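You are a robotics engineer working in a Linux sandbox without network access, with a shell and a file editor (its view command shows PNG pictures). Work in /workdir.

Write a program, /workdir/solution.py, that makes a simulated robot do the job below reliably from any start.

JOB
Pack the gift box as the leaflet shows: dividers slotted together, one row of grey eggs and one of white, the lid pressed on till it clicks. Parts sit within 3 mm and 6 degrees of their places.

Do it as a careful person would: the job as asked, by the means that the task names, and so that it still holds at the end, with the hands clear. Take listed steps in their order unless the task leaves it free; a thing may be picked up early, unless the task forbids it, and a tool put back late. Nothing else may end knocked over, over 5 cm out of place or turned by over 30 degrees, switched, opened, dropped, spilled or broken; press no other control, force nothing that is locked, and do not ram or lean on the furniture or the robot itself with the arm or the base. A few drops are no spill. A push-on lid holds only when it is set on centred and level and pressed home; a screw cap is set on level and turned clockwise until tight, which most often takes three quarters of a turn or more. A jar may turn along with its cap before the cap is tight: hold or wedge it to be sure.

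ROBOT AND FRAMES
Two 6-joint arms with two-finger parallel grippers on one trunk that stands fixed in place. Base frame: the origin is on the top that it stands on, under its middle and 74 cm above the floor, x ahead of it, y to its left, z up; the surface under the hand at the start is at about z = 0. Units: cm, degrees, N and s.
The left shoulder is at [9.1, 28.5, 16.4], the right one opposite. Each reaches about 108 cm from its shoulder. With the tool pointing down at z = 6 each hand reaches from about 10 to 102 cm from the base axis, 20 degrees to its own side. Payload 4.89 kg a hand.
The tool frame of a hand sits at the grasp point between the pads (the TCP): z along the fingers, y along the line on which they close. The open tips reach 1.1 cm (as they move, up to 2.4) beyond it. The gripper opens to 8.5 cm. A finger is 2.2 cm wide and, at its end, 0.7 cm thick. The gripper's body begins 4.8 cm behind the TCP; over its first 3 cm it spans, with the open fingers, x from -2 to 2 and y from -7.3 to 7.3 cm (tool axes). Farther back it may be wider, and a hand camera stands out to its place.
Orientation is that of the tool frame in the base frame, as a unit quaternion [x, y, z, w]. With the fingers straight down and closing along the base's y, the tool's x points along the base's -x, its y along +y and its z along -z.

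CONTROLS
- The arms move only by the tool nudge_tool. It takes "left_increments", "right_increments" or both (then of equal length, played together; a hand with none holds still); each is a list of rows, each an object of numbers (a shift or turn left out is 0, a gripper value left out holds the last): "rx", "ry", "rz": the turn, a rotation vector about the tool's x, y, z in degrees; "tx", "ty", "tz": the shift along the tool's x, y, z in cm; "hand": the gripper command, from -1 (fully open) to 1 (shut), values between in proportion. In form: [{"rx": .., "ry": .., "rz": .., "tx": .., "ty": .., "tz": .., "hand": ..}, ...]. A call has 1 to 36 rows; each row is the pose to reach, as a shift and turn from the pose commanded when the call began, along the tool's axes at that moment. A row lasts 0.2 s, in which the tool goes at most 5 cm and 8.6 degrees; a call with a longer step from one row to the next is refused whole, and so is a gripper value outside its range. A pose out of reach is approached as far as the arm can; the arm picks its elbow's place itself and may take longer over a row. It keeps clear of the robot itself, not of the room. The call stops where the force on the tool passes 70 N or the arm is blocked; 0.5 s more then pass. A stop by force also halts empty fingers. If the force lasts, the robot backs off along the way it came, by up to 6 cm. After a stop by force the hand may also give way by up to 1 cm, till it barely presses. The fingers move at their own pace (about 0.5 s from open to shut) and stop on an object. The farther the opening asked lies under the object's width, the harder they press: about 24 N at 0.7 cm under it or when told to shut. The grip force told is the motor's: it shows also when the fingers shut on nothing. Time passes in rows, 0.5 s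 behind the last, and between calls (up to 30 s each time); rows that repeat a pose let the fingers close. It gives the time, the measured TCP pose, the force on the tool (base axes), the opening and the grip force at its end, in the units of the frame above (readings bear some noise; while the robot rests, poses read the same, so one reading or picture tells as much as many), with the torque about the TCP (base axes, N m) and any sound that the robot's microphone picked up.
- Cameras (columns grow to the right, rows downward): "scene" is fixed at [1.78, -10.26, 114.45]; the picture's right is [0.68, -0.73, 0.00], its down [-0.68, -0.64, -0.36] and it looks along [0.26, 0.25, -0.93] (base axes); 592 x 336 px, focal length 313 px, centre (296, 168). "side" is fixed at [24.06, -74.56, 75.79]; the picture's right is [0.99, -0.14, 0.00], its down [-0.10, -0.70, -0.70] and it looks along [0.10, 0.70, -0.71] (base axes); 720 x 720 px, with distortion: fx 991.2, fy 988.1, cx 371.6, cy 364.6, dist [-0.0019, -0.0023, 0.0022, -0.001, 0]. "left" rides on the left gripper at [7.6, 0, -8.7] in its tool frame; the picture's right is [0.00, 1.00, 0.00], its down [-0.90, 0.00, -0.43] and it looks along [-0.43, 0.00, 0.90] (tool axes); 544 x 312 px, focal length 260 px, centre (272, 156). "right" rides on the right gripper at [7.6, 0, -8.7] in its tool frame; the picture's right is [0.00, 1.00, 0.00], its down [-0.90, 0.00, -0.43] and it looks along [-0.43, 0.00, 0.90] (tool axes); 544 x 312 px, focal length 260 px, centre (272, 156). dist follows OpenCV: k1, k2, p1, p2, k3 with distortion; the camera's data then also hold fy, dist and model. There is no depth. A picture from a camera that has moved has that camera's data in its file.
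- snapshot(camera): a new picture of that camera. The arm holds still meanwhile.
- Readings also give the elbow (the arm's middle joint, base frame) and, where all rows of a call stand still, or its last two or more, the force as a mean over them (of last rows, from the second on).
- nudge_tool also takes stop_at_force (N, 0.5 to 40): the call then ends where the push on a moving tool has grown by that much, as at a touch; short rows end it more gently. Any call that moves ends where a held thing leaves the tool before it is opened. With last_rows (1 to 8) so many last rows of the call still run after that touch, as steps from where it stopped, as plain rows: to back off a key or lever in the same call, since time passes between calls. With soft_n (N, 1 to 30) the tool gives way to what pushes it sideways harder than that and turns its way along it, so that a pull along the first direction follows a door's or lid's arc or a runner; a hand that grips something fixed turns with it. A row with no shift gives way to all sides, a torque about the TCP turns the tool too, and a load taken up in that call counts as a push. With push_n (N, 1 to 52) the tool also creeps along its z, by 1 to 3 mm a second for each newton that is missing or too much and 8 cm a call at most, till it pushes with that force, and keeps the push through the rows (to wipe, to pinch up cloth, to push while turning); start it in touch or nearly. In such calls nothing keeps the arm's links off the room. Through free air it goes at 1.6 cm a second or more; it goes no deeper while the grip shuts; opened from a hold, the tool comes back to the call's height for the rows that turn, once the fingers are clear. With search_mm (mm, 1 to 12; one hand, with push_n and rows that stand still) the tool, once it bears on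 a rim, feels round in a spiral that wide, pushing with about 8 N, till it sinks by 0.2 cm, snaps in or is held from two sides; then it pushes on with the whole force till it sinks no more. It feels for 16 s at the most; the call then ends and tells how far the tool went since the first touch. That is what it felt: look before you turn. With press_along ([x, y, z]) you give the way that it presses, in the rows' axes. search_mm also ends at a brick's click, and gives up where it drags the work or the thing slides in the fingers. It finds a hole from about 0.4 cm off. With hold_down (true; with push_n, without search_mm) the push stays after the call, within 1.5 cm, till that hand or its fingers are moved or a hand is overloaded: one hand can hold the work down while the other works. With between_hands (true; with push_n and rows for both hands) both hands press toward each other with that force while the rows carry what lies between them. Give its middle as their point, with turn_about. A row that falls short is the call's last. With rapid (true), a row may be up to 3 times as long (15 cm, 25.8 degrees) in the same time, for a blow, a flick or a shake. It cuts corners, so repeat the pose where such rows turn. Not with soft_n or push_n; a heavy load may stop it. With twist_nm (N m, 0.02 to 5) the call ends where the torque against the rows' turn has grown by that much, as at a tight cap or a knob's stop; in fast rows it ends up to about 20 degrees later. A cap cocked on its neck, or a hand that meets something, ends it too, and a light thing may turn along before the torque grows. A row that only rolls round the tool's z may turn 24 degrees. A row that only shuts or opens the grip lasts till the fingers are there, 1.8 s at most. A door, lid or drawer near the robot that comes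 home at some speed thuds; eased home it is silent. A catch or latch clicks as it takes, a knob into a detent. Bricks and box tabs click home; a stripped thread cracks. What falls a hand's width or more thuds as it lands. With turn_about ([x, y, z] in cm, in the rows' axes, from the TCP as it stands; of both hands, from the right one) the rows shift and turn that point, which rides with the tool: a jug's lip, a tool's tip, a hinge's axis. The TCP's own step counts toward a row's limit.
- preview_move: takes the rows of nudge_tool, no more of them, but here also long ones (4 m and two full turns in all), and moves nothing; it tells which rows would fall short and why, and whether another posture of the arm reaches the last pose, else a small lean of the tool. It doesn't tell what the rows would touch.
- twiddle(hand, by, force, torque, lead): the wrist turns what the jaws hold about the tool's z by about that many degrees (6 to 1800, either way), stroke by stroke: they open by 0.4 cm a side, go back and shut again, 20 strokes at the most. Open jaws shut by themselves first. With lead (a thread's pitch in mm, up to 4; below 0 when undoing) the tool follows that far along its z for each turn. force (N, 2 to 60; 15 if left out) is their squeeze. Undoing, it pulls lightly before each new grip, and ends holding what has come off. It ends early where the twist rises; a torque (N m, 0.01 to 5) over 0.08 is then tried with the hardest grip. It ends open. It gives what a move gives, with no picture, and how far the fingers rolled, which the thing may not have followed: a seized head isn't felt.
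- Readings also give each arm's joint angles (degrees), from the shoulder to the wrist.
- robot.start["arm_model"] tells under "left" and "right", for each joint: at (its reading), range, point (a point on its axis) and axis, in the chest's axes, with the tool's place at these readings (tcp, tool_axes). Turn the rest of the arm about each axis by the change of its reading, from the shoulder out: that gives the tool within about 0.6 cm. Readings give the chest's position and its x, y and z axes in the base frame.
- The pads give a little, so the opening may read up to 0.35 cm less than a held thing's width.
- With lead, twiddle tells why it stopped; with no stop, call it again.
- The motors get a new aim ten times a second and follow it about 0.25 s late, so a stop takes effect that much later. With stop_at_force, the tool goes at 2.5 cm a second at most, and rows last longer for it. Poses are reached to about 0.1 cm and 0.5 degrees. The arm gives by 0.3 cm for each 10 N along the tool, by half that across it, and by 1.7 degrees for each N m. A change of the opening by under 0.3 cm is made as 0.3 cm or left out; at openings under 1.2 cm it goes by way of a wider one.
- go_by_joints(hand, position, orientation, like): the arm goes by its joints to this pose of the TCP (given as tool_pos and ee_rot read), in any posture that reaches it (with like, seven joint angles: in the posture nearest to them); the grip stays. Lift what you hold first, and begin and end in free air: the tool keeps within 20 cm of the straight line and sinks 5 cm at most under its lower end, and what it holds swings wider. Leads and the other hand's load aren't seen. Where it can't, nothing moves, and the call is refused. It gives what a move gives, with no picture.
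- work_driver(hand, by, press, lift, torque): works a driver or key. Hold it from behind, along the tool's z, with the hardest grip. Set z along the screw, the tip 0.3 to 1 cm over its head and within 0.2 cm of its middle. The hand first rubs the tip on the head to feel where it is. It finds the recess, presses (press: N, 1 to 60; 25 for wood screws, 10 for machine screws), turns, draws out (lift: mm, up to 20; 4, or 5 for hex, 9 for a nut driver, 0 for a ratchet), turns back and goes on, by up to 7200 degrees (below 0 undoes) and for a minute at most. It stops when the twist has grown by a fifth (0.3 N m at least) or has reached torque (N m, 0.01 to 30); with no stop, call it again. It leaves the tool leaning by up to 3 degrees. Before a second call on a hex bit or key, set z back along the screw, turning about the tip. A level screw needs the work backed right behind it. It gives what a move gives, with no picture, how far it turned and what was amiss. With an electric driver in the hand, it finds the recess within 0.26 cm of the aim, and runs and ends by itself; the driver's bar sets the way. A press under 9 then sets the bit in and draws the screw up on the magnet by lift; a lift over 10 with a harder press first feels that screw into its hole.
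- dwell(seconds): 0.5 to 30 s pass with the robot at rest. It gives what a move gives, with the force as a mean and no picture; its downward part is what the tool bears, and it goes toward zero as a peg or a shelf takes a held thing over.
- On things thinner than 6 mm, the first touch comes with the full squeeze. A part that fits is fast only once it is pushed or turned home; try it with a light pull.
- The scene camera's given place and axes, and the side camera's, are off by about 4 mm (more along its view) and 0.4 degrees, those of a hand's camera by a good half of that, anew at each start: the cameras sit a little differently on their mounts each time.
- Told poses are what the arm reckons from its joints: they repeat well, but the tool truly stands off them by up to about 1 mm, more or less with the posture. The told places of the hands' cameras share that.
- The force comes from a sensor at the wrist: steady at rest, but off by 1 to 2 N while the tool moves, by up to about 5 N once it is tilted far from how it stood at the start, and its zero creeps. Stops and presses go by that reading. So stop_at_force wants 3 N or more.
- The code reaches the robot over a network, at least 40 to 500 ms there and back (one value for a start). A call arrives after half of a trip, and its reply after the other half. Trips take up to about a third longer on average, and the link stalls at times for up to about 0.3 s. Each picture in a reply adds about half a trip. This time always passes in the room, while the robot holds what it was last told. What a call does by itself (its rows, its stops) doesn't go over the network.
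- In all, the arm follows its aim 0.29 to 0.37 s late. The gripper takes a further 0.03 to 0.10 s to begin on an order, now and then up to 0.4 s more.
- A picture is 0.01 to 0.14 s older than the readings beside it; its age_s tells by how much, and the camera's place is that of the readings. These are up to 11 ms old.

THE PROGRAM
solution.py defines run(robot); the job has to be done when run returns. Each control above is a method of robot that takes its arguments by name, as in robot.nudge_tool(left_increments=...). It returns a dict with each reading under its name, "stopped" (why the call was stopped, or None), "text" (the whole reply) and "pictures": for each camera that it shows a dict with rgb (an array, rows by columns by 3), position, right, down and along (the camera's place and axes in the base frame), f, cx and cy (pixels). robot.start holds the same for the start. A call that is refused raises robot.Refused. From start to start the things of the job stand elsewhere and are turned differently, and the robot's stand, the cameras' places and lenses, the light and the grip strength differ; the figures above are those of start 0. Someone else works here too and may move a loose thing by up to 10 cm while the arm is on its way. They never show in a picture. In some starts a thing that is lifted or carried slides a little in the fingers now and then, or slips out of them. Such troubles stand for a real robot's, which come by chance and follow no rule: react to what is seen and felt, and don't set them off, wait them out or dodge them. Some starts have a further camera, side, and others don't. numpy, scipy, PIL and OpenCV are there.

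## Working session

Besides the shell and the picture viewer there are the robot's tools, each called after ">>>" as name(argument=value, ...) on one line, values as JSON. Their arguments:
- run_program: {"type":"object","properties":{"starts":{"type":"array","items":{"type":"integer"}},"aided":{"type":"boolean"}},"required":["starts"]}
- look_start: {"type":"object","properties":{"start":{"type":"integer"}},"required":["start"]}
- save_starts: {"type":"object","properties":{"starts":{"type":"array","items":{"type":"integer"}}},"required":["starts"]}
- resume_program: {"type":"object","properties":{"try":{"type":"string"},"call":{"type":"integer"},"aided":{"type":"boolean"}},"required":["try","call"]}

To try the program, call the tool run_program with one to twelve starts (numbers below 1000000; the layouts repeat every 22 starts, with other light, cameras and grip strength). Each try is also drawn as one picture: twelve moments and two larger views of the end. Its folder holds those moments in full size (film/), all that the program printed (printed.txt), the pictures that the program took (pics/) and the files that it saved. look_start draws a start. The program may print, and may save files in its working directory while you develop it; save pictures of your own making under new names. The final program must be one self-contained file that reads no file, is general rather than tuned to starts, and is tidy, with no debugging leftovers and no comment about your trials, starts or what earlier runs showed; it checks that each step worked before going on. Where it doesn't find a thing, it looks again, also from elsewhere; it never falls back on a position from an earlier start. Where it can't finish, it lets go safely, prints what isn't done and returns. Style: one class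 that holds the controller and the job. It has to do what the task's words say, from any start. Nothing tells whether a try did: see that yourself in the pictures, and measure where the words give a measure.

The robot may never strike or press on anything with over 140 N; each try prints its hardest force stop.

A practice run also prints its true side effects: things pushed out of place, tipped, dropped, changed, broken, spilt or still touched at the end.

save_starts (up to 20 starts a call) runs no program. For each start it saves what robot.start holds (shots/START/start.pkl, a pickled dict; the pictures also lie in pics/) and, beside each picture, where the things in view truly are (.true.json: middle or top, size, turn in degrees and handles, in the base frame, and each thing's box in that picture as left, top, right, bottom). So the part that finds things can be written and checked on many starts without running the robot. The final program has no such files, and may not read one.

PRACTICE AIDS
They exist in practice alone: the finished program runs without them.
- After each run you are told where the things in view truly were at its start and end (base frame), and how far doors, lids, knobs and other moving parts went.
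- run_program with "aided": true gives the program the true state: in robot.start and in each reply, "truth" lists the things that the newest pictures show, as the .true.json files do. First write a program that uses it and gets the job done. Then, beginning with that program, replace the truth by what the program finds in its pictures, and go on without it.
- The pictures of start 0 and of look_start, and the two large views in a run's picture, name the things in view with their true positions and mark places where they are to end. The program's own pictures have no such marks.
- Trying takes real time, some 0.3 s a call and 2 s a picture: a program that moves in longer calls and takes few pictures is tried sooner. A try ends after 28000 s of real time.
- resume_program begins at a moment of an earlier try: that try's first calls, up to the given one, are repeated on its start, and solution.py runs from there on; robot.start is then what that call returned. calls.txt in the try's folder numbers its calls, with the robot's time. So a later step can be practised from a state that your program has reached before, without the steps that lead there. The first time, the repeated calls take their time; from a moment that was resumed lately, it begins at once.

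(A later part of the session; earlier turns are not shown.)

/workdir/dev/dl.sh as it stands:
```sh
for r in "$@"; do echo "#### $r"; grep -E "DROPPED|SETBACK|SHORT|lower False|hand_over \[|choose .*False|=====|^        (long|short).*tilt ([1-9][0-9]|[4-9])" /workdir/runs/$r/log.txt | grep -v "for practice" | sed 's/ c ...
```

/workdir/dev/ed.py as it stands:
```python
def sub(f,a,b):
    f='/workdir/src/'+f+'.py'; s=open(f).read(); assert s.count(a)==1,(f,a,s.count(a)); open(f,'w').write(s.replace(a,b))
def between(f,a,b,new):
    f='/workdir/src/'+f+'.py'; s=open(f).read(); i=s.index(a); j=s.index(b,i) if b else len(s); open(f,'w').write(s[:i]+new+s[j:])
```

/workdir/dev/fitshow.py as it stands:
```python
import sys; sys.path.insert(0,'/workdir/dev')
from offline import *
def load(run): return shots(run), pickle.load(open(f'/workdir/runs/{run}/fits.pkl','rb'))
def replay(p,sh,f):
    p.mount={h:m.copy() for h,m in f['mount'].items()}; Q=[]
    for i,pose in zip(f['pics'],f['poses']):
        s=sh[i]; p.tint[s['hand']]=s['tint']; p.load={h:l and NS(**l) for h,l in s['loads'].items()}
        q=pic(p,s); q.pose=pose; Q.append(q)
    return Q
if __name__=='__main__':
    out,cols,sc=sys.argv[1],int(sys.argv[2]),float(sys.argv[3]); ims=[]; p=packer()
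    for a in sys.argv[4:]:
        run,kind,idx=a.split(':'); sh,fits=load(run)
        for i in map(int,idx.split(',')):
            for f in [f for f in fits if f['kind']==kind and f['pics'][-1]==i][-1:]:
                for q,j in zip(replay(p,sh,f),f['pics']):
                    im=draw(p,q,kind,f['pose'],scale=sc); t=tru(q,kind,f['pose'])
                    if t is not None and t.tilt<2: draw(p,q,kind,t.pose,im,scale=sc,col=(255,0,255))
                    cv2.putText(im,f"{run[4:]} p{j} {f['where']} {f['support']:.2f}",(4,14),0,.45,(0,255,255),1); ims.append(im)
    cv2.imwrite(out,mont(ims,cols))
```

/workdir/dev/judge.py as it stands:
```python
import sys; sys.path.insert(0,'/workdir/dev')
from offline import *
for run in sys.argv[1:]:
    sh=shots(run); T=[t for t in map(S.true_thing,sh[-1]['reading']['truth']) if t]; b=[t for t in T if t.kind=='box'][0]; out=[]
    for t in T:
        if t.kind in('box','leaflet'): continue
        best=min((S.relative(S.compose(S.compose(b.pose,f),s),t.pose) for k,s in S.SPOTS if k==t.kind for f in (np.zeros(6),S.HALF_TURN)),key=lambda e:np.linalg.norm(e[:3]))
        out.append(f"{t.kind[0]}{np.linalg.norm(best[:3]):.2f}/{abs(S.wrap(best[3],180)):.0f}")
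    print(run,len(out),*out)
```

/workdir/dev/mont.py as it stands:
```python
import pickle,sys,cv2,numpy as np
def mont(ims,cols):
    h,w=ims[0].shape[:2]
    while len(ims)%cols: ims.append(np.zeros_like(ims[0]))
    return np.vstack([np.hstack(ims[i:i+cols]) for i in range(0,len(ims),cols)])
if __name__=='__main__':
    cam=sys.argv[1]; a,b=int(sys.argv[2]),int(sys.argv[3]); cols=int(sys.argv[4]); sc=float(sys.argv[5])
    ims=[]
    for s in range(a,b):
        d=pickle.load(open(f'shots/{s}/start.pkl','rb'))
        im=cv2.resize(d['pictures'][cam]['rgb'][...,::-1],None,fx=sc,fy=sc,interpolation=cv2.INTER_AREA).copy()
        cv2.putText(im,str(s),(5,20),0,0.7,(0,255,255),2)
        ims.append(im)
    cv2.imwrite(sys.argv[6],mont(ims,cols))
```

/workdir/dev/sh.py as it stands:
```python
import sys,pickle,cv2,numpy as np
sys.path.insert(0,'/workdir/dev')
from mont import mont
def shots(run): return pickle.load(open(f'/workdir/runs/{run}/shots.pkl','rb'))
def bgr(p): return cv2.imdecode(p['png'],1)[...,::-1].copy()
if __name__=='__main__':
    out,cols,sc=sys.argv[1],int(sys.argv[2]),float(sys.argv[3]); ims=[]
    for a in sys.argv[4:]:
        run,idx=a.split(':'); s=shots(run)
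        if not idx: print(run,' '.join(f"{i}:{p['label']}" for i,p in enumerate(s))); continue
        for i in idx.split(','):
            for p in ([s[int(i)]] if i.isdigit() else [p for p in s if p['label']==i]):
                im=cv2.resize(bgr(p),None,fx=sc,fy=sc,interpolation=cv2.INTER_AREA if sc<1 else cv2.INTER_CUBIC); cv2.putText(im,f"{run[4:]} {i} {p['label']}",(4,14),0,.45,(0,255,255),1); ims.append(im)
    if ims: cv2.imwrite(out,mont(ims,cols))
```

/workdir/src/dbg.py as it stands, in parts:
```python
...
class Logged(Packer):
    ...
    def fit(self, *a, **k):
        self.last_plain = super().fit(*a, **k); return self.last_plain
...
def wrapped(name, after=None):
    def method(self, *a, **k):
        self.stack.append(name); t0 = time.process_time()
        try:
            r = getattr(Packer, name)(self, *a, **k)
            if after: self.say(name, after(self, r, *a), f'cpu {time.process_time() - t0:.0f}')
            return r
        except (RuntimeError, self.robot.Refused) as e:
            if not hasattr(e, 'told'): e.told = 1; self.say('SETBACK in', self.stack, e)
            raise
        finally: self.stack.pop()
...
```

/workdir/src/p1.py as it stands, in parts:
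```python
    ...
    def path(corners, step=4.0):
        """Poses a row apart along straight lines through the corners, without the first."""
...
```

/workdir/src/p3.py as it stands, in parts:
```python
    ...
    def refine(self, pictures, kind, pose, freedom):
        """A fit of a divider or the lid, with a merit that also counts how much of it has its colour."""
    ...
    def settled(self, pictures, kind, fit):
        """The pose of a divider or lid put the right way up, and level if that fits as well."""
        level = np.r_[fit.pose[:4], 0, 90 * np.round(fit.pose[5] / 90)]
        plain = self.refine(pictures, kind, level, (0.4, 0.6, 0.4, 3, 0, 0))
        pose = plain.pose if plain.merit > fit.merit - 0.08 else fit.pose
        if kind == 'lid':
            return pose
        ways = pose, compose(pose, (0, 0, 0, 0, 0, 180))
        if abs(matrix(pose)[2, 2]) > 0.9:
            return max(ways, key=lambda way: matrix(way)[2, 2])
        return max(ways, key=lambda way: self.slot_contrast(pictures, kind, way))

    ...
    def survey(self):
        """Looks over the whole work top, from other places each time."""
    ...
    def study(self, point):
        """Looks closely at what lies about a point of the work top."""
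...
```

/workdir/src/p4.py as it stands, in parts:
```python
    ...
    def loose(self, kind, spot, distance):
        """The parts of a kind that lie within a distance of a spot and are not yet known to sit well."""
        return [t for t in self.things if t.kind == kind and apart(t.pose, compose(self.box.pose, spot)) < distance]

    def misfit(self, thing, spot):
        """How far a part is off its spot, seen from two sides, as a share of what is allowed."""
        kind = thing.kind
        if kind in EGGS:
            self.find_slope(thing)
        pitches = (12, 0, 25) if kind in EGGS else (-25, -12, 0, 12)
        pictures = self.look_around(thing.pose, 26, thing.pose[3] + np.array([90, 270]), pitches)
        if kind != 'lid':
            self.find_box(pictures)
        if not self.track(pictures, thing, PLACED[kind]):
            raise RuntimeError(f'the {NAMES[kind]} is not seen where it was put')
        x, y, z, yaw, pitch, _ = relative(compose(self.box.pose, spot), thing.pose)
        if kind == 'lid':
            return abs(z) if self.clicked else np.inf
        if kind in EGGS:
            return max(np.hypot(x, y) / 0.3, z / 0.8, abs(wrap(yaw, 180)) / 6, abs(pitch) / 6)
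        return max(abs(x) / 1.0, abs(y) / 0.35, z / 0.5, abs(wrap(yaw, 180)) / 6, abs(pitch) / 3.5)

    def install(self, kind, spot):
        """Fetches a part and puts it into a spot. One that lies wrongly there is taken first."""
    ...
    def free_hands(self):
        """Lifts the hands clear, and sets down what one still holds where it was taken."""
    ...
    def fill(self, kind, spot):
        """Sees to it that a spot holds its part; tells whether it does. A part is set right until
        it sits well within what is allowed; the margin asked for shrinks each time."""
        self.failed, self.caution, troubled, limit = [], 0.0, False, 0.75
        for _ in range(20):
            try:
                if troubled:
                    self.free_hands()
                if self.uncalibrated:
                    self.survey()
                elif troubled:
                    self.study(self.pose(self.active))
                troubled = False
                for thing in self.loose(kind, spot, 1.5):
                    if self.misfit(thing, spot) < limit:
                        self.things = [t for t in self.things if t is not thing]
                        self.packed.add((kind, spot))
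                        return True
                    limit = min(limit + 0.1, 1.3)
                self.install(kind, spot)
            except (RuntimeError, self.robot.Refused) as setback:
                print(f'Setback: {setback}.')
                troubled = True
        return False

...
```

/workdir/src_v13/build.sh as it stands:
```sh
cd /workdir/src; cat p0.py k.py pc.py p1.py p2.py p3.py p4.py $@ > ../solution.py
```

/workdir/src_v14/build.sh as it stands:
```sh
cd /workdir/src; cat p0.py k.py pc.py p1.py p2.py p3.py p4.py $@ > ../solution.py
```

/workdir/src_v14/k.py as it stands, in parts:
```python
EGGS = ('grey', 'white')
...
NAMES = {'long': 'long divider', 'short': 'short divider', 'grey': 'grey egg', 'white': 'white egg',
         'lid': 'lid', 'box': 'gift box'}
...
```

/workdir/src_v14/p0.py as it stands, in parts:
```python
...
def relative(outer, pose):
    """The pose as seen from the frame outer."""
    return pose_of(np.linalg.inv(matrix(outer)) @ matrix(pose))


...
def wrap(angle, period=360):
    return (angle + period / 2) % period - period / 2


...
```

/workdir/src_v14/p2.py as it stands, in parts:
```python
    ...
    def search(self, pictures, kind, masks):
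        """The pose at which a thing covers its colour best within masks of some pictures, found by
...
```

```bash
cd /workdir; awk '$1+0>318 && $1+0<450' runs/018_start26/log.txt | grep -v "^   *\(grey\|white\|lid\|short\|long\)" | sed 's/ cpu [0-9]*$//; s/  */ /g' | grep -v "measure box" | cut -c1-150; OMP_NUM_THREADS=1 python3 dev/judge.py 011_start0 011_start3 012_start1 012_start11 012_start5 012_start8 013_start{10,2,4,6,7,9} 014_start{13,14,15,16} 015_start{10,12} 018_start2{6,7,8,9}
```

```text
 318.7 c110 p39 fill/hand_over long n2 OK 0.91 [26.0 -11.8 23.9 31.3 1.0 -51.6] err [0.13 0.11 -0.02 0.25] tilt 55
 326.9 c114 p39 hand_over [24 -21 34 30 -0 35] [27 -9 25 -149 -1 52]
 339.0 c119 p41 align/measure long n2 OK 0.72 [32.5 -4.0 9.7 91.9 -0.1 2.1] err [-0.08 0.08 -0.13 -1.11] tilt 0
 343.0 c122 p43 align/measure long n2 OK 0.73 [32.8 -3.9 5.3 92.2 -0.1 1.4] err [-0.20 0.17 -0.31 -0.77] tilt 1
 352.4 c127 p43 stop ['lower'] left {'stop_at_force': 6} [32.88 -1.70 5.73 -86.86 -0.90 3.38] 
 352.4 c127 p43 lower False off [0.04 -0.03 1.27 0.11 0.57 -0.25]
 357.3 c132 p45 align/measure long n2 OK 0.61 [33.0 -3.8 10.2 92.1 3.7 -0.9] err [0.01 0.15 -0.04 -0.92] tilt 6
 377.8 c139 p47 align/measure long n2 OK 0.84 [36.8 -3.6 9.5 91.6 0.3 0.2] err [-0.13 0.11 -0.35 -0.38] tilt 2
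 381.9 c143 p49 align/measure long n2 OK 0.75 [33.1 -3.9 9.9 91.2 0.3 1.6] err [-0.23 0.17 -0.23 -0.76] tilt 2
 385.6 c146 p51 align/measure long n2 OK 0.68 [33.2 -4.0 5.5 91.8 -0.1 -0.8] err [-0.19 0.10 -0.31 -1.18] tilt 4
 394.9 c151 p51 stop ['lower'] left {'stop_at_force': 6} [33.18 -1.96 5.39 -86.75 3.48 3.02] 
 394.9 c151 p51 lower False off [0.02 -0.04 0.98 0.19 0.40 0.14]
 399.8 c156 p53 align/measure long n2 OK 0.72 [33.0 -4.1 10.0 90.5 7.4 1.5] err [-0.23 0.33 -0.35 -1.45] tilt 9
 403.5 c159 p55 align/measure long n2 OK 0.68 [33.2 -3.8 5.5 91.7 0.1 -1.3] err [-0.23 0.19 -0.36 -1.28] tilt 5
 412.4 c164 p55 stop ['lower'] left {'stop_at_force': 6} [33.12 -1.84 6.16 -86.20 11.49 3.72] 
 412.4 c164 p55 lower False off [0.15 -0.03 1.67 -0.04 -0.08 -0.02]
 417.3 c169 p57 align/measure long n2 OK 0.70 [33.1 -3.8 9.9 91.4 2.6 -0.2] err [-0.20 0.19 -0.27 -1.63] tilt 5
 420.9 c172 p59 align/measure long n2 OK 0.75 [33.4 -3.5 5.6 92.6 1.2 -1.7] err [-0.24 0.04 -0.15 -0.40] tilt 3
 431.2 c177 p59 stop ['lower'] left {'stop_at_force': 6} [33.29 -2.05 4.19 -88.03 15.25 1.90] 
 432.6 c178 p59 stop ['lower'] left {'stop_at_force': 12} [33.30 -2.05 4.19 -88.03 15.25 1.90] 
 432.6 c178 p59 lower True off [-0.02 -0.05 -0.12 -0.24 -0.17 -0.05]
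011_start0 10 l0.14/0 s0.05/1 s0.15/1 g0.15/3 g0.08/0 g0.13/0 w0.12/1 w0.07/2 w0.08/0 l0.00/0
011_start3 10 l0.10/1 s0.03/0 s0.12/0 g0.11/0 g0.16/4 g0.16/1 w0.07/0 w0.05/2 w0.10/0 l0.00/0
012_start1 10 l0.00/0 s0.12/1 s0.03/0 g0.10/1 g0.07/1 g0.16/1 w0.12/1 w0.10/0 w0.09/1 l0.00/0
012_start11 10 l0.00/0 s0.10/1 s0.03/0 g0.08/5 g0.14/1 g0.11/1 w0.21/0 w0.19/0 w0.07/0 l0.00/0
012_start5 10 l0.00/0 s0.03/0 s0.08/1 g0.08/3 g0.09/0 g0.06/0 w0.12/1 w0.12/2 w0.08/2 l0.00/0
012_start8 10 l0.10/0 s0.09/0 s0.05/1 g0.06/1 g0.08/1 g0.16/0 w0.21/1 w0.06/1 w0.14/0 l0.00/0
013_start10 10 l0.10/0 s0.08/0 s0.04/1 g0.12/0 g0.18/1 g0.10/0 w0.06/2 w0.12/0 w0.08/0 l0.00/0
013_start2 10 l0.00/0 s0.03/0 s0.12/1 g0.15/0 g0.08/0 g0.05/1 w0.09/3 w0.19/0 w0.15/2 l0.00/0
013_start4 10 l0.10/0 s0.07/1 s0.08/1 g0.08/0 g0.15/2 g0.13/2 w0.12/1 w0.12/0 w0.07/0 l0.00/1
013_start6 10 l0.10/0 s0.16/2 s0.17/0 g0.07/1 g0.07/0 g0.23/1 w0.10/0 w0.09/0 w0.12/1 l0.00/0
013_start7 10 l0.00/0 s0.10/0 s0.07/0 g0.05/0 g0.17/1 g0.10/0 w0.09/3 w0.07/1 w0.08/2 l0.00/0
013_start9 10 l0.00/0 s0.06/0 s0.06/0 g0.08/0 g0.08/1 g0.18/0 w0.25/1 w0.07/1 w0.08/1 l0.00/0
014_start13 10 l0.10/0 s0.07/0 s0.11/0 g0.14/1 g0.12/1 g0.09/0 w0.10/0 w0.10/1 w0.12/1 l0.00/0
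014_start14 10 l0.00/0 s0.08/0 s0.06/1 g0.10/1 g0.15/1 g0.16/1 w0.17/1 w0.10/1 w0.09/1 l0.00/0
014_start15 10 l0.00/1 s0.08/1 s0.07/1 g0.12/1 g0.06/2 g0.14/5 w0.10/1 w0.11/2 w0.10/1 l0.00/0
014_start16 10 l0.10/1 s0.18/0 s0.14/1 g0.20/3 g0.10/2 g0.11/3 w0.12/3 w0.16/1 w0.06/1 l0.00/0
015_start10 10 l0.00/0 s0.04/1 s0.07/0 g0.10/1 g0.14/0 g0.17/0 w0.08/1 w0.05/1 w0.07/3 l0.00/0
015_start12 10 l0.00/0 s0.09/0 s0.05/0 g0.12/3 g0.13/3 g0.23/3 w0.16/0 w0.13/1 w0.11/1 l0.00/0
018_start26 10 l0.00/0 s0.07/1 s0.03/2 g0.23/2 g0.12/0 g0.18/1 w0.12/4 w0.13/2 w0.16/0 l0.00/0
018_start27 10 l0.00/0 s0.05/1 s0.08/2 g0.17/1 g0.12/2 g0.16/0 w0.08/0 w0.11/1 w0.07/2 l26.05/67
018_start28 10 l0.00/0 s0.07/4 s0.03/1 g0.21/0 g0.19/2 g0.09/1 w0.12/1 w0.09/0 w0.05/0 l0.00/0
018_start29 10 l0.00/0 s0.07/5 s0.03/5 g0.10/1 g0.05/3 g0.29/0 w0.19/1 w0.05/4 w0.08/0 l0.00/1
```

```bash
cd /workdir; cat > dev/trace.py <<'E'
import sys; sys.path.insert(0,'/workdir/dev')
from offline import *
for run in sys.argv[1:]:
    sh=shots(run); last=None; print(run)
    for i,s in enumerate(sh):
        T=[t for t in map(S.true_thing,s['reading']['truth']) if t]; b=[t for t in T if t.kind=='box']
        if not b: continue
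        R_=[S.relative(b[0].pose,t.pose) for t in T if t.kind=='short']
        a=sorted((round(np.sign(r[0])),round(S.wrap(r[3]-90,180))) for r in R_ if abs(r[0])<4 and abs(r[1])<1 and r[2]<2.2)
        if len(a)==2 and (last is None or max(abs(x[1]-y[1]) for x,y in zip(a,last))>1): print('  ',i,round(s['reading']['time']),s['label'],a); last=a
E
python3 dev/trace.py 018_start28 018_start29 018_start26; awk '$1+0>1400 && $1+0<1600' runs/018_start29/log.txt | grep -v "^   *\(grey\|white\|lid\|short\|long\)" | sed 's/ cpu [0-9]*$//; s/  */ /g' | grep -v "measure box\|locate" | cut -c1-150 | head -40
```

```text
018_start28
   84 689 fill/misfit [(-1, 1), (1, 1)]
   102 822 misfit/find_slope [(-1, -4), (1, 1)]
018_start29
   112 1088 fill/misfit [(-1, 0), (1, 0)]
   138 1298 fill/study [(-1, 5), (1, -10)]
   148 1374 misfit/find_slope [(-1, 5), (1, -6)]
   219 1951 misfit/find_slope [(-1, 5), (1, -4)]
018_start26
   106 799 fill/misfit [(-1, -1), (1, 0)]
   193 1411 misfit/find_slope [(-1, -1), (1, -2)]
1418.3 c481 p153 fill/find_slope grey n2 OK 0.76 [23.7 1.0 3.0 -6.4 -65.9 26.6] err [0.12 -0.03 0.10 0.64] tilt 83
1418.3 c481 p153 choose grey left grip [1.8 -0.0 2.5 180.0 -36.0 0.0] play 2.0 cost 5.8 direct True
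1433.6 c486 p154 fill/approach grey n1 OK 0.90 [23.7 1.0 3.1 -8.4 -65.9 0.0] err [0.08 0.02 0.23 -1.38] tilt 83
1437.7 c488 p155 fill/grasp grey n1 OK 0.92 [23.7 1.0 3.1 -7.9 -65.9 -0.0] err [0.08 0.02 0.20 -0.86] tilt 83
1443.1 c491 p156 fill/grasp grey n1 OK 1.00 [23.7 1.0 3.1 -8.3 -65.9 -0.0] err [0.12 0.03 0.15 -1.30] tilt 83
1445.2 c492 p156 grasp opening 3.75 [0.17 -0.00 -3.29 179.46 -35.68 -0.20]
1447.0 c493 p156 DROPPED grey [22 2 8 174 32 -6]
1447.0 c493 p156 SETBACK in ['fill', 'lift'] the grey egg was dropped for practice
1463.0 c500 p159 take_stock 
1482.1 c506 p161 misfit/find_slope grey n2 NO 0.51 [24.1 0.6 2.4 -73.4 -5.3 14.7] err [0.13 0.36 -0.49 87.56] tilt 71
1499.2 c512 p163 fill/misfit box n2 OK 0.85 [24.8 -1.7 0.0 -0.2 0.0 0.0] err [0.07 -0.04 0.00 -0.16] tilt 0
1499.2 c512 p163 fill/misfit grey n2 NO 0.57 [24.5 0.7 2.7 -24.5 0.0 0.0] err [0.29 -0.38 -0.23 -43.52] tilt 71
1499.2 c512 p163 SETBACK in ['fill', 'misfit'] the grey egg is not seen where it was put
1520.5 c519 p166 take_stock 
1543.9 c525 p168 misfit/find_slope grey n2 OK 0.69 [24.2 0.8 3.0 -143.7 56.3 -73.5] err [-0.01 0.17 0.09 17.27] tilt 71
1557.8 c530 p170 fill/misfit box n2 OK 1.00 [24.7 -1.7 0.0 -0.0 0.0 0.0] err [0.02 -0.03 0.00 -0.04] tilt 0
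1557.8 c530 p170 fill/misfit grey n2 OK 0.97 [24.2 1.0 2.9 13.5 -56.3 0.0] err [0.06 -0.05 -0.04 -5.52] tilt 71
1557.8 c530 p170 misfit grey 9.38 [-0.56 0.08 0.21 13.52 -56.29 -0.00] true [-0.60 0.08 0.25 19.00]
1557.8 c530 p170 choose grey left grip [1.8 0.0 2.5 0.0 36.0 0.0] play 2.0 cost 5.2 direct True
1575.2 c536 p172 fill/find_slope grey n2 OK 0.80 [24.2 0.9 3.0 23.6 -62.7 -3.5] err [0.06 -0.13 0.07 4.55] tilt 71
1575.2 c536 p172 choose grey left grip [1.8 -0.0 2.5 180.0 -36.0 0.0] play 2.0 cost 3.6 direct True
1588.2 c540 p173 fill/approach grey n1 OK 0.96 [24.2 1.0 3.0 14.2 -62.7 0.0] err [0.07 -0.03 0.14 -4.77] tilt 71
1592.3 c542 p174 fill/grasp grey n1 OK 1.00 [24.2 1.0 3.0 21.2 -62.7 -0.0] err [0.09 -0.03 0.11 2.18] tilt 71
1597.5 c545 p175 fill/grasp grey n1 OK 1.00 [24.2 1.0 3.0 20.2 -62.7 -0.0] err [0.10 0.01 0.12 1.21] tilt 71
```

```bash
cd /workdir; cat > dev/eggstat.py <<'E'
import re,glob,sys,numpy as np
np.set_printoptions(suppress=True,linewidth=200,precision=2)
rows=[]
for f in sorted(glob.glob('/workdir/runs/*/log.txt')):
    if f.split('/')[-2][:3]<sys.argv[1]: continue
    for l in open(f):
        m=re.search(r'misfit (grey|white) (\S+) \[(.*?)\] true \[(.*?)\]',l)
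        if m: rows.append([float(m[2]),*map(float,m[3].split()),*map(float,m[4].split()),int(f.split('/')[-2].split('start')[1])])
R=np.array(rows); w=lambda a:(a+90)%180-90
ok=(R[:,0]<2); Q=R[ok]; print(len(R),ok.sum())
dy=w(Q[:,4]-Q[:,10]); ds=np.hypot(Q[:,1],Q[:,2])-np.hypot(Q[:,7],Q[:,8])
print('yaw err sd',dy.std(),np.percentile(np.abs(dy),[50,90,99,100])); print('dist err sd',ds.std(),np.percentile(ds,[0,1,10,50,90,99,100]))
print('meas',np.histogram(R[:,0],[0,.3,.4,.5,.6,.75,1,2,99])[0])
print('true yaw',np.histogram(np.abs(w(Q[:,10])),np.arange(9)-.5)[0]); print('true d',np.histogram(np.hypot(Q[:,7],Q[:,8]),[0,.1,.15,.2,.25,.3,1])[0])
print(Q[(Q[:,0]>.6)|(np.abs(w(Q[:,10]))>3.5)|(np.hypot(Q[:,7],Q[:,8])>.22)][:,[0,1,2,3,4,7,8,10,11]])
E
python3 dev/eggstat.py 013
```

```text
214 212
yaw err sd 0.7713692153295562 [0.45 1.19 2.48 3.49]
dist err sd 0.05014172710733831 [-0.14 -0.12 -0.08 -0.02  0.04  0.11  0.13]
meas [45 62 48 21 14 14  8  2]
true yaw [64 70 33 21 11  7  3  2]
true d [106  60  28  12   1   5]
[[   1.01   -0.04   -0.01    0.29 -173.97   -0.01    0.01    6.     10.  ]
 [   1.03   -0.07    0.08    0.05 -173.81   -0.01    0.16    6.     10.  ]
 [   0.75   -0.23   -0.02    0.37    3.01   -0.13    0.01    3.      2.  ]
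 [   0.61   -0.05   -0.07    0.49  178.27   -0.07   -0.03   -2.      2.  ]
 [   0.43   -0.      0.13    0.32    1.1     0.06    0.23   -0.      2.  ]
 [   0.81   -0.01   -0.04    0.18  175.13    0.05    0.     -4.      6.  ]
 [   0.59    0.17    0.04    0.18 -178.56    0.31   -0.01    1.      6.  ]
 [   0.69    0.18    0.11    0.1     2.07    0.31    0.09    1.      6.  ]
 [   0.98    0.01    0.07    0.19   -5.89    0.      0.18   -6.      7.  ]
 [   0.73   -0.19   -0.11    0.21   -0.82   -0.15   -0.09    0.      9.  ]
 [   0.66   -0.03    0.03    0.18 -176.05   -0.03   -0.07    5.      9.  ]
 [   0.55    0.03   -0.16    0.19   -0.13    0.02   -0.24    1.      9.  ]
 [   0.63    0.06    0.18    0.18   -0.86    0.05    0.05    0.      9.  ]
 [   0.53    0.01   -0.16    0.22   -0.77    0.02   -0.24    1.      9.  ]
 [   0.62    0.02   -0.02    0.07   -3.71    0.05   -0.03   -1.      9.  ]
 [   1.14   -0.03    0.02    0.27  173.16   -0.05    0.     -7.     13.  ]
 [   0.92   -0.22    0.17   -0.3  -175.74   -0.11    0.19    4.     14.  ]
 [   0.87   -0.21    0.16   -0.39 -176.47   -0.11    0.19    4.     14.  ]
 [   0.89   -0.2     0.17   -0.31    3.65   -0.11    0.19    4.     14.  ]
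 [   0.89   -0.21    0.17   -0.4  -175.44   -0.11    0.19    4.     14.  ]
 [   0.92   -0.07    0.04    0.04    5.53   -0.09    0.05    4.     15.  ]
 [   0.43    0.07   -0.04   -0.07   -2.6     0.02   -0.14   -5.     15.  ]
 [   0.54    0.05    0.06    0.09   -3.27    0.11    0.06   -5.     15.  ]
 [   0.64    0.11    0.16   -0.07   -0.88    0.21    0.02   -1.     15.  ]
 [   1.25    0.08    0.03    0.3   172.49    0.05    0.02   -7.     16.  ]
 [   0.62   -0.04   -0.      0.32    3.71   -0.05   -0.02    3.     16.  ]
 [   1.17    0.34    0.09    0.28 -176.87    0.29    0.1     3.     10.  ]
 [   0.76    0.23    0.01    0.27    0.44    0.19    0.05   -0.     10.  ]
 [   0.63   -0.05    0.1     0.26  176.22   -0.07    0.13   -5.     12.  ]
 [   0.61    0.12    0.02    0.31    3.64    0.07    0.02    3.     12.  ]
 [   0.82   -0.04    0.13    0.26   -4.94   -0.07    0.13   -5.     12.  ]
 [   0.46   -0.04    0.13    0.27    1.72   -0.07    0.22    3.     12.  ]
 [   0.88    0.12   -0.01    0.38  174.72    0.15   -0.01   -5.     26.  ]
 [   0.65   -0.17    0.09    0.16   -0.18   -0.16    0.07    0.     26.  ]
 [   0.45   -0.06   -0.05    0.24   -2.71   -0.05   -0.1    -4.     26.  ]
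 [   1.07   -0.3    -0.1     0.18 -179.31   -0.3    -0.17    0.     26.  ]
 [   0.67    0.04   -0.08    0.2  -175.99   -0.09   -0.08    2.     26.  ]
 [   0.48   -0.08   -0.06    0.25   -2.86   -0.05   -0.1    -4.     26.  ]
 [   1.47    0.22   -0.02    0.23  171.19    0.32    0.02   -8.     27.  ]
 [   1.08    0.32    0.01    0.15  176.43    0.26    0.07   -4.     28.  ]
 [   0.81    0.08   -0.01    0.19    4.88    0.01    0.08    5.     28.  ]
 [   0.81    0.17    0.17    0.03   -1.09    0.1     0.18   -1.     29.  ]
 [   0.6    -0.07   -0.07    0.08   -3.59    0.     -0.08   -4.     29.  ]
 [   0.81    0.17    0.17    0.05   -0.06    0.1     0.18   -1.     29.  ]
 [   0.67    0.05   -0.09    0.16    4.04    0.     -0.02    3.     29.  ]
 [   0.53   -0.05   -0.08    0.02   -3.17    0.     -0.08   -4.     29.  ]]
```

```bash
cd /workdir; OMP_NUM_THREADS=1 python3 dev/fitshow.py dev/m1.png 2 1.4 018_start29:short:83,85,95
```

```text
(no output)
```

View /workdir/dev/m1.png

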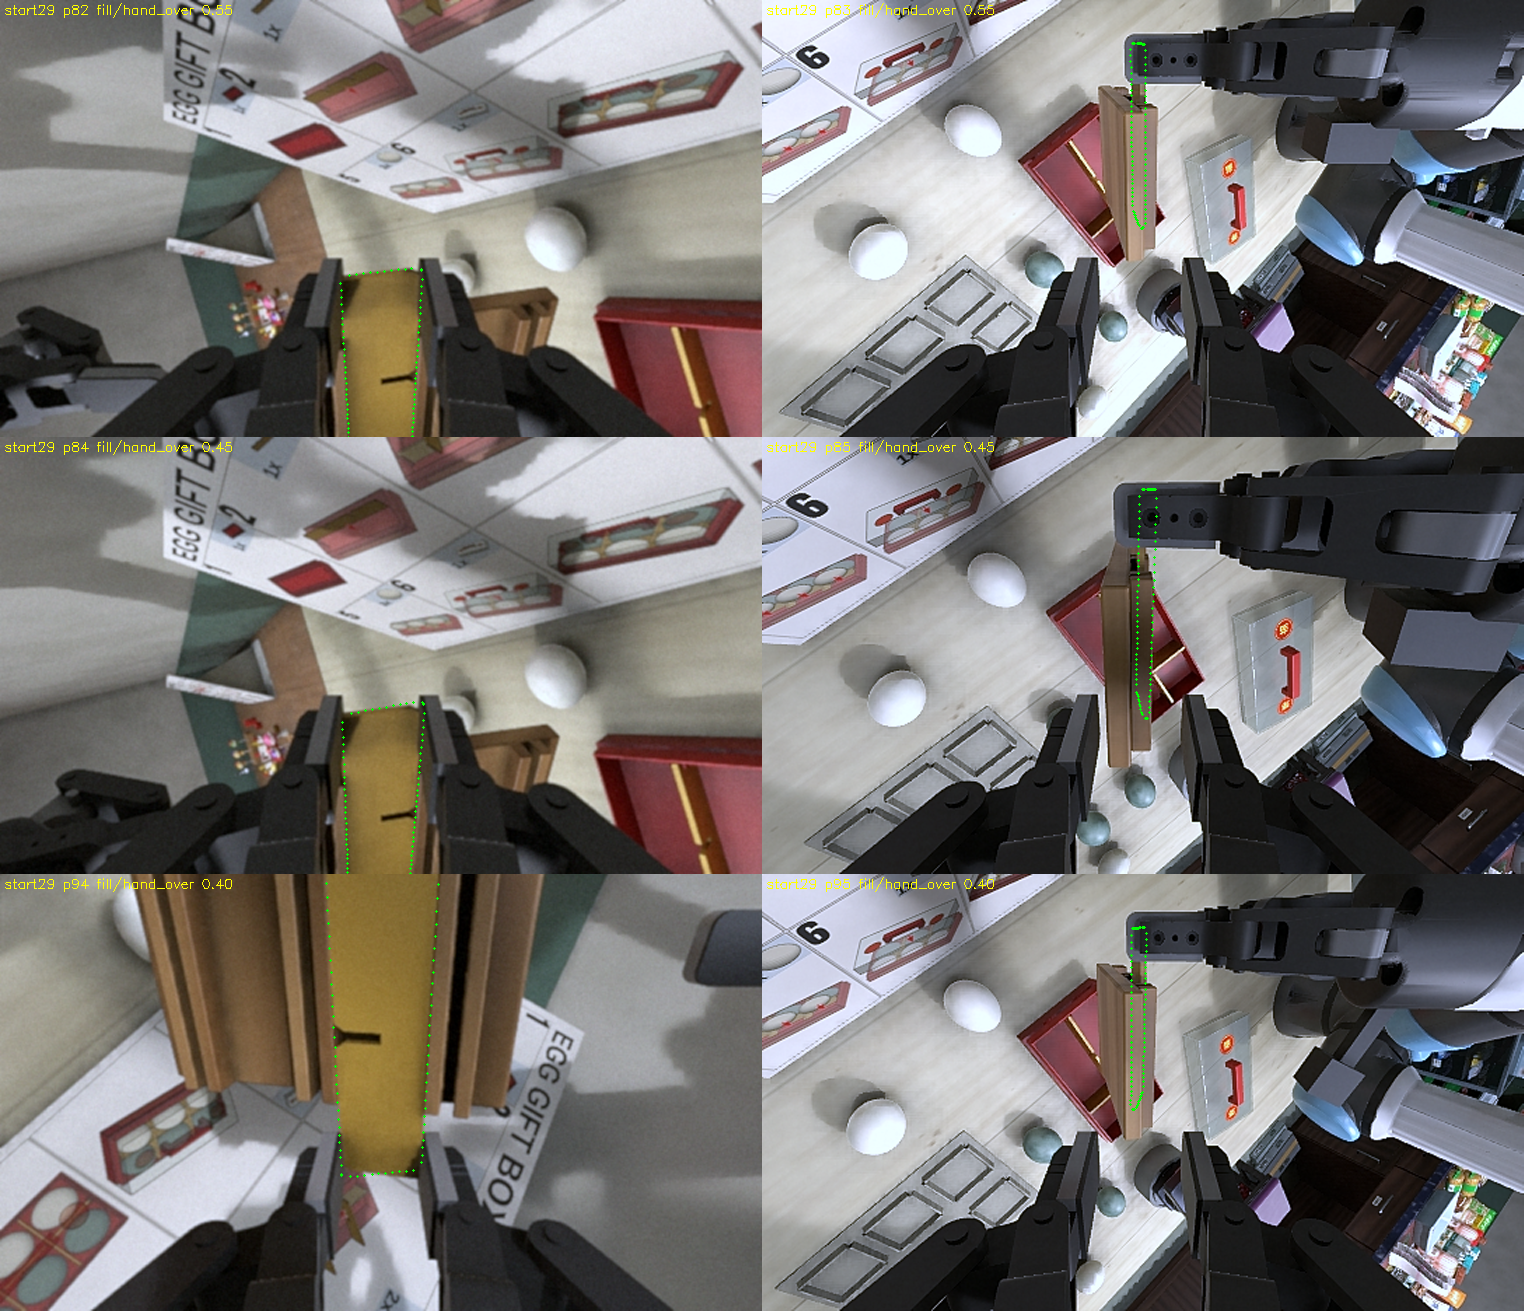

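```bash
cd /workdir/dev; python3 - <<'E'
from ed import *
sub('p3','''        """The pose of a divider or lid put the right way up, and level if that fits as well."""
        level = np.r_[fit.pose[:4], 0, 90 * np.round(fit.pose[5] / 90)]
        plain = self.refine(pictures, kind, level, (0.4, 0.6, 0.4, 3, 0, 0))
        pose = plain.pose if plain.merit > fit.merit - 0.08 else fit.pose
''','''        """The pose of a divider or lid put the right way up, and level if that fits as well
        and it stands or lies on the top."""
        level = np.r_[fit.pose[:4], 0, 90 * np.round(fit.pose[5] / 90)]
        plain = self.refine(pictures, kind, level, (0.4, 0.6, 0.4, 3, 0, 0))
        propped = abs(level[5]) == 90 and level[2] > 1
        pose = plain.pose if plain.merit > fit.merit - 0.08 and not propped else fit.pose
''')
sub('p4','''            return abs(z) if self.clicked else np.inf
        if kind in EGGS:
            return max(np.hypot(x, y) / 0.3, z / 0.8, abs(wrap(yaw, 180)) / 6, abs(pitch) / 6)
        return max(abs(x) / 1.0, abs(y) / 0.35, z / 0.5, abs(wrap(yaw, 180)) / 6, abs(pitch) / 3.5)
''','''            return abs(z) / 1.25 if self.clicked else np.inf
        if kind in EGGS:
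            return max(np.hypot(x, y) / 0.3, z / 1.1, abs(wrap(yaw, 180)) / 6, abs(pitch) / 6)
        return max(abs(x) / 1.25, abs(y) / 0.45, z / 0.6, abs(wrap(yaw, 180)) / 6, abs(pitch) / 4.4)
''')
between('p4',"        self.failed, self.caution, troubled, limit =","            except (RuntimeError",'''        self.failed, self.caution, troubled, limit = [], 0.0, False, 0.6
        for attempt in range(20):
            try:
                if troubled:
                    self.free_hands()
                if self.uncalibrated or troubled and (attempt % 5 == 0 or self.pose(self.active)[2] > 35):
                    self.survey()
                elif troubled:
                    self.study(self.pose(self.active))
                troubled = False
                for thing in self.loose(kind, spot, 1.5):
                    misfit = self.misfit(thing, spot)
                    if misfit < limit:
                        if misfit > 1:
                            print(f'A {NAMES[kind]} could not be set as exactly as asked.')
                        self.things = [t for t in self.things if t is not thing]
                        self.packed.add((kind, spot))
                        return True
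                    limit = min(limit + 0.1, 1.3)
                self.install(kind, spot)
''')
E
cd ..; sh src/build.sh dbg.py; python3 -c "import solution"
```

```text
(no output)
```

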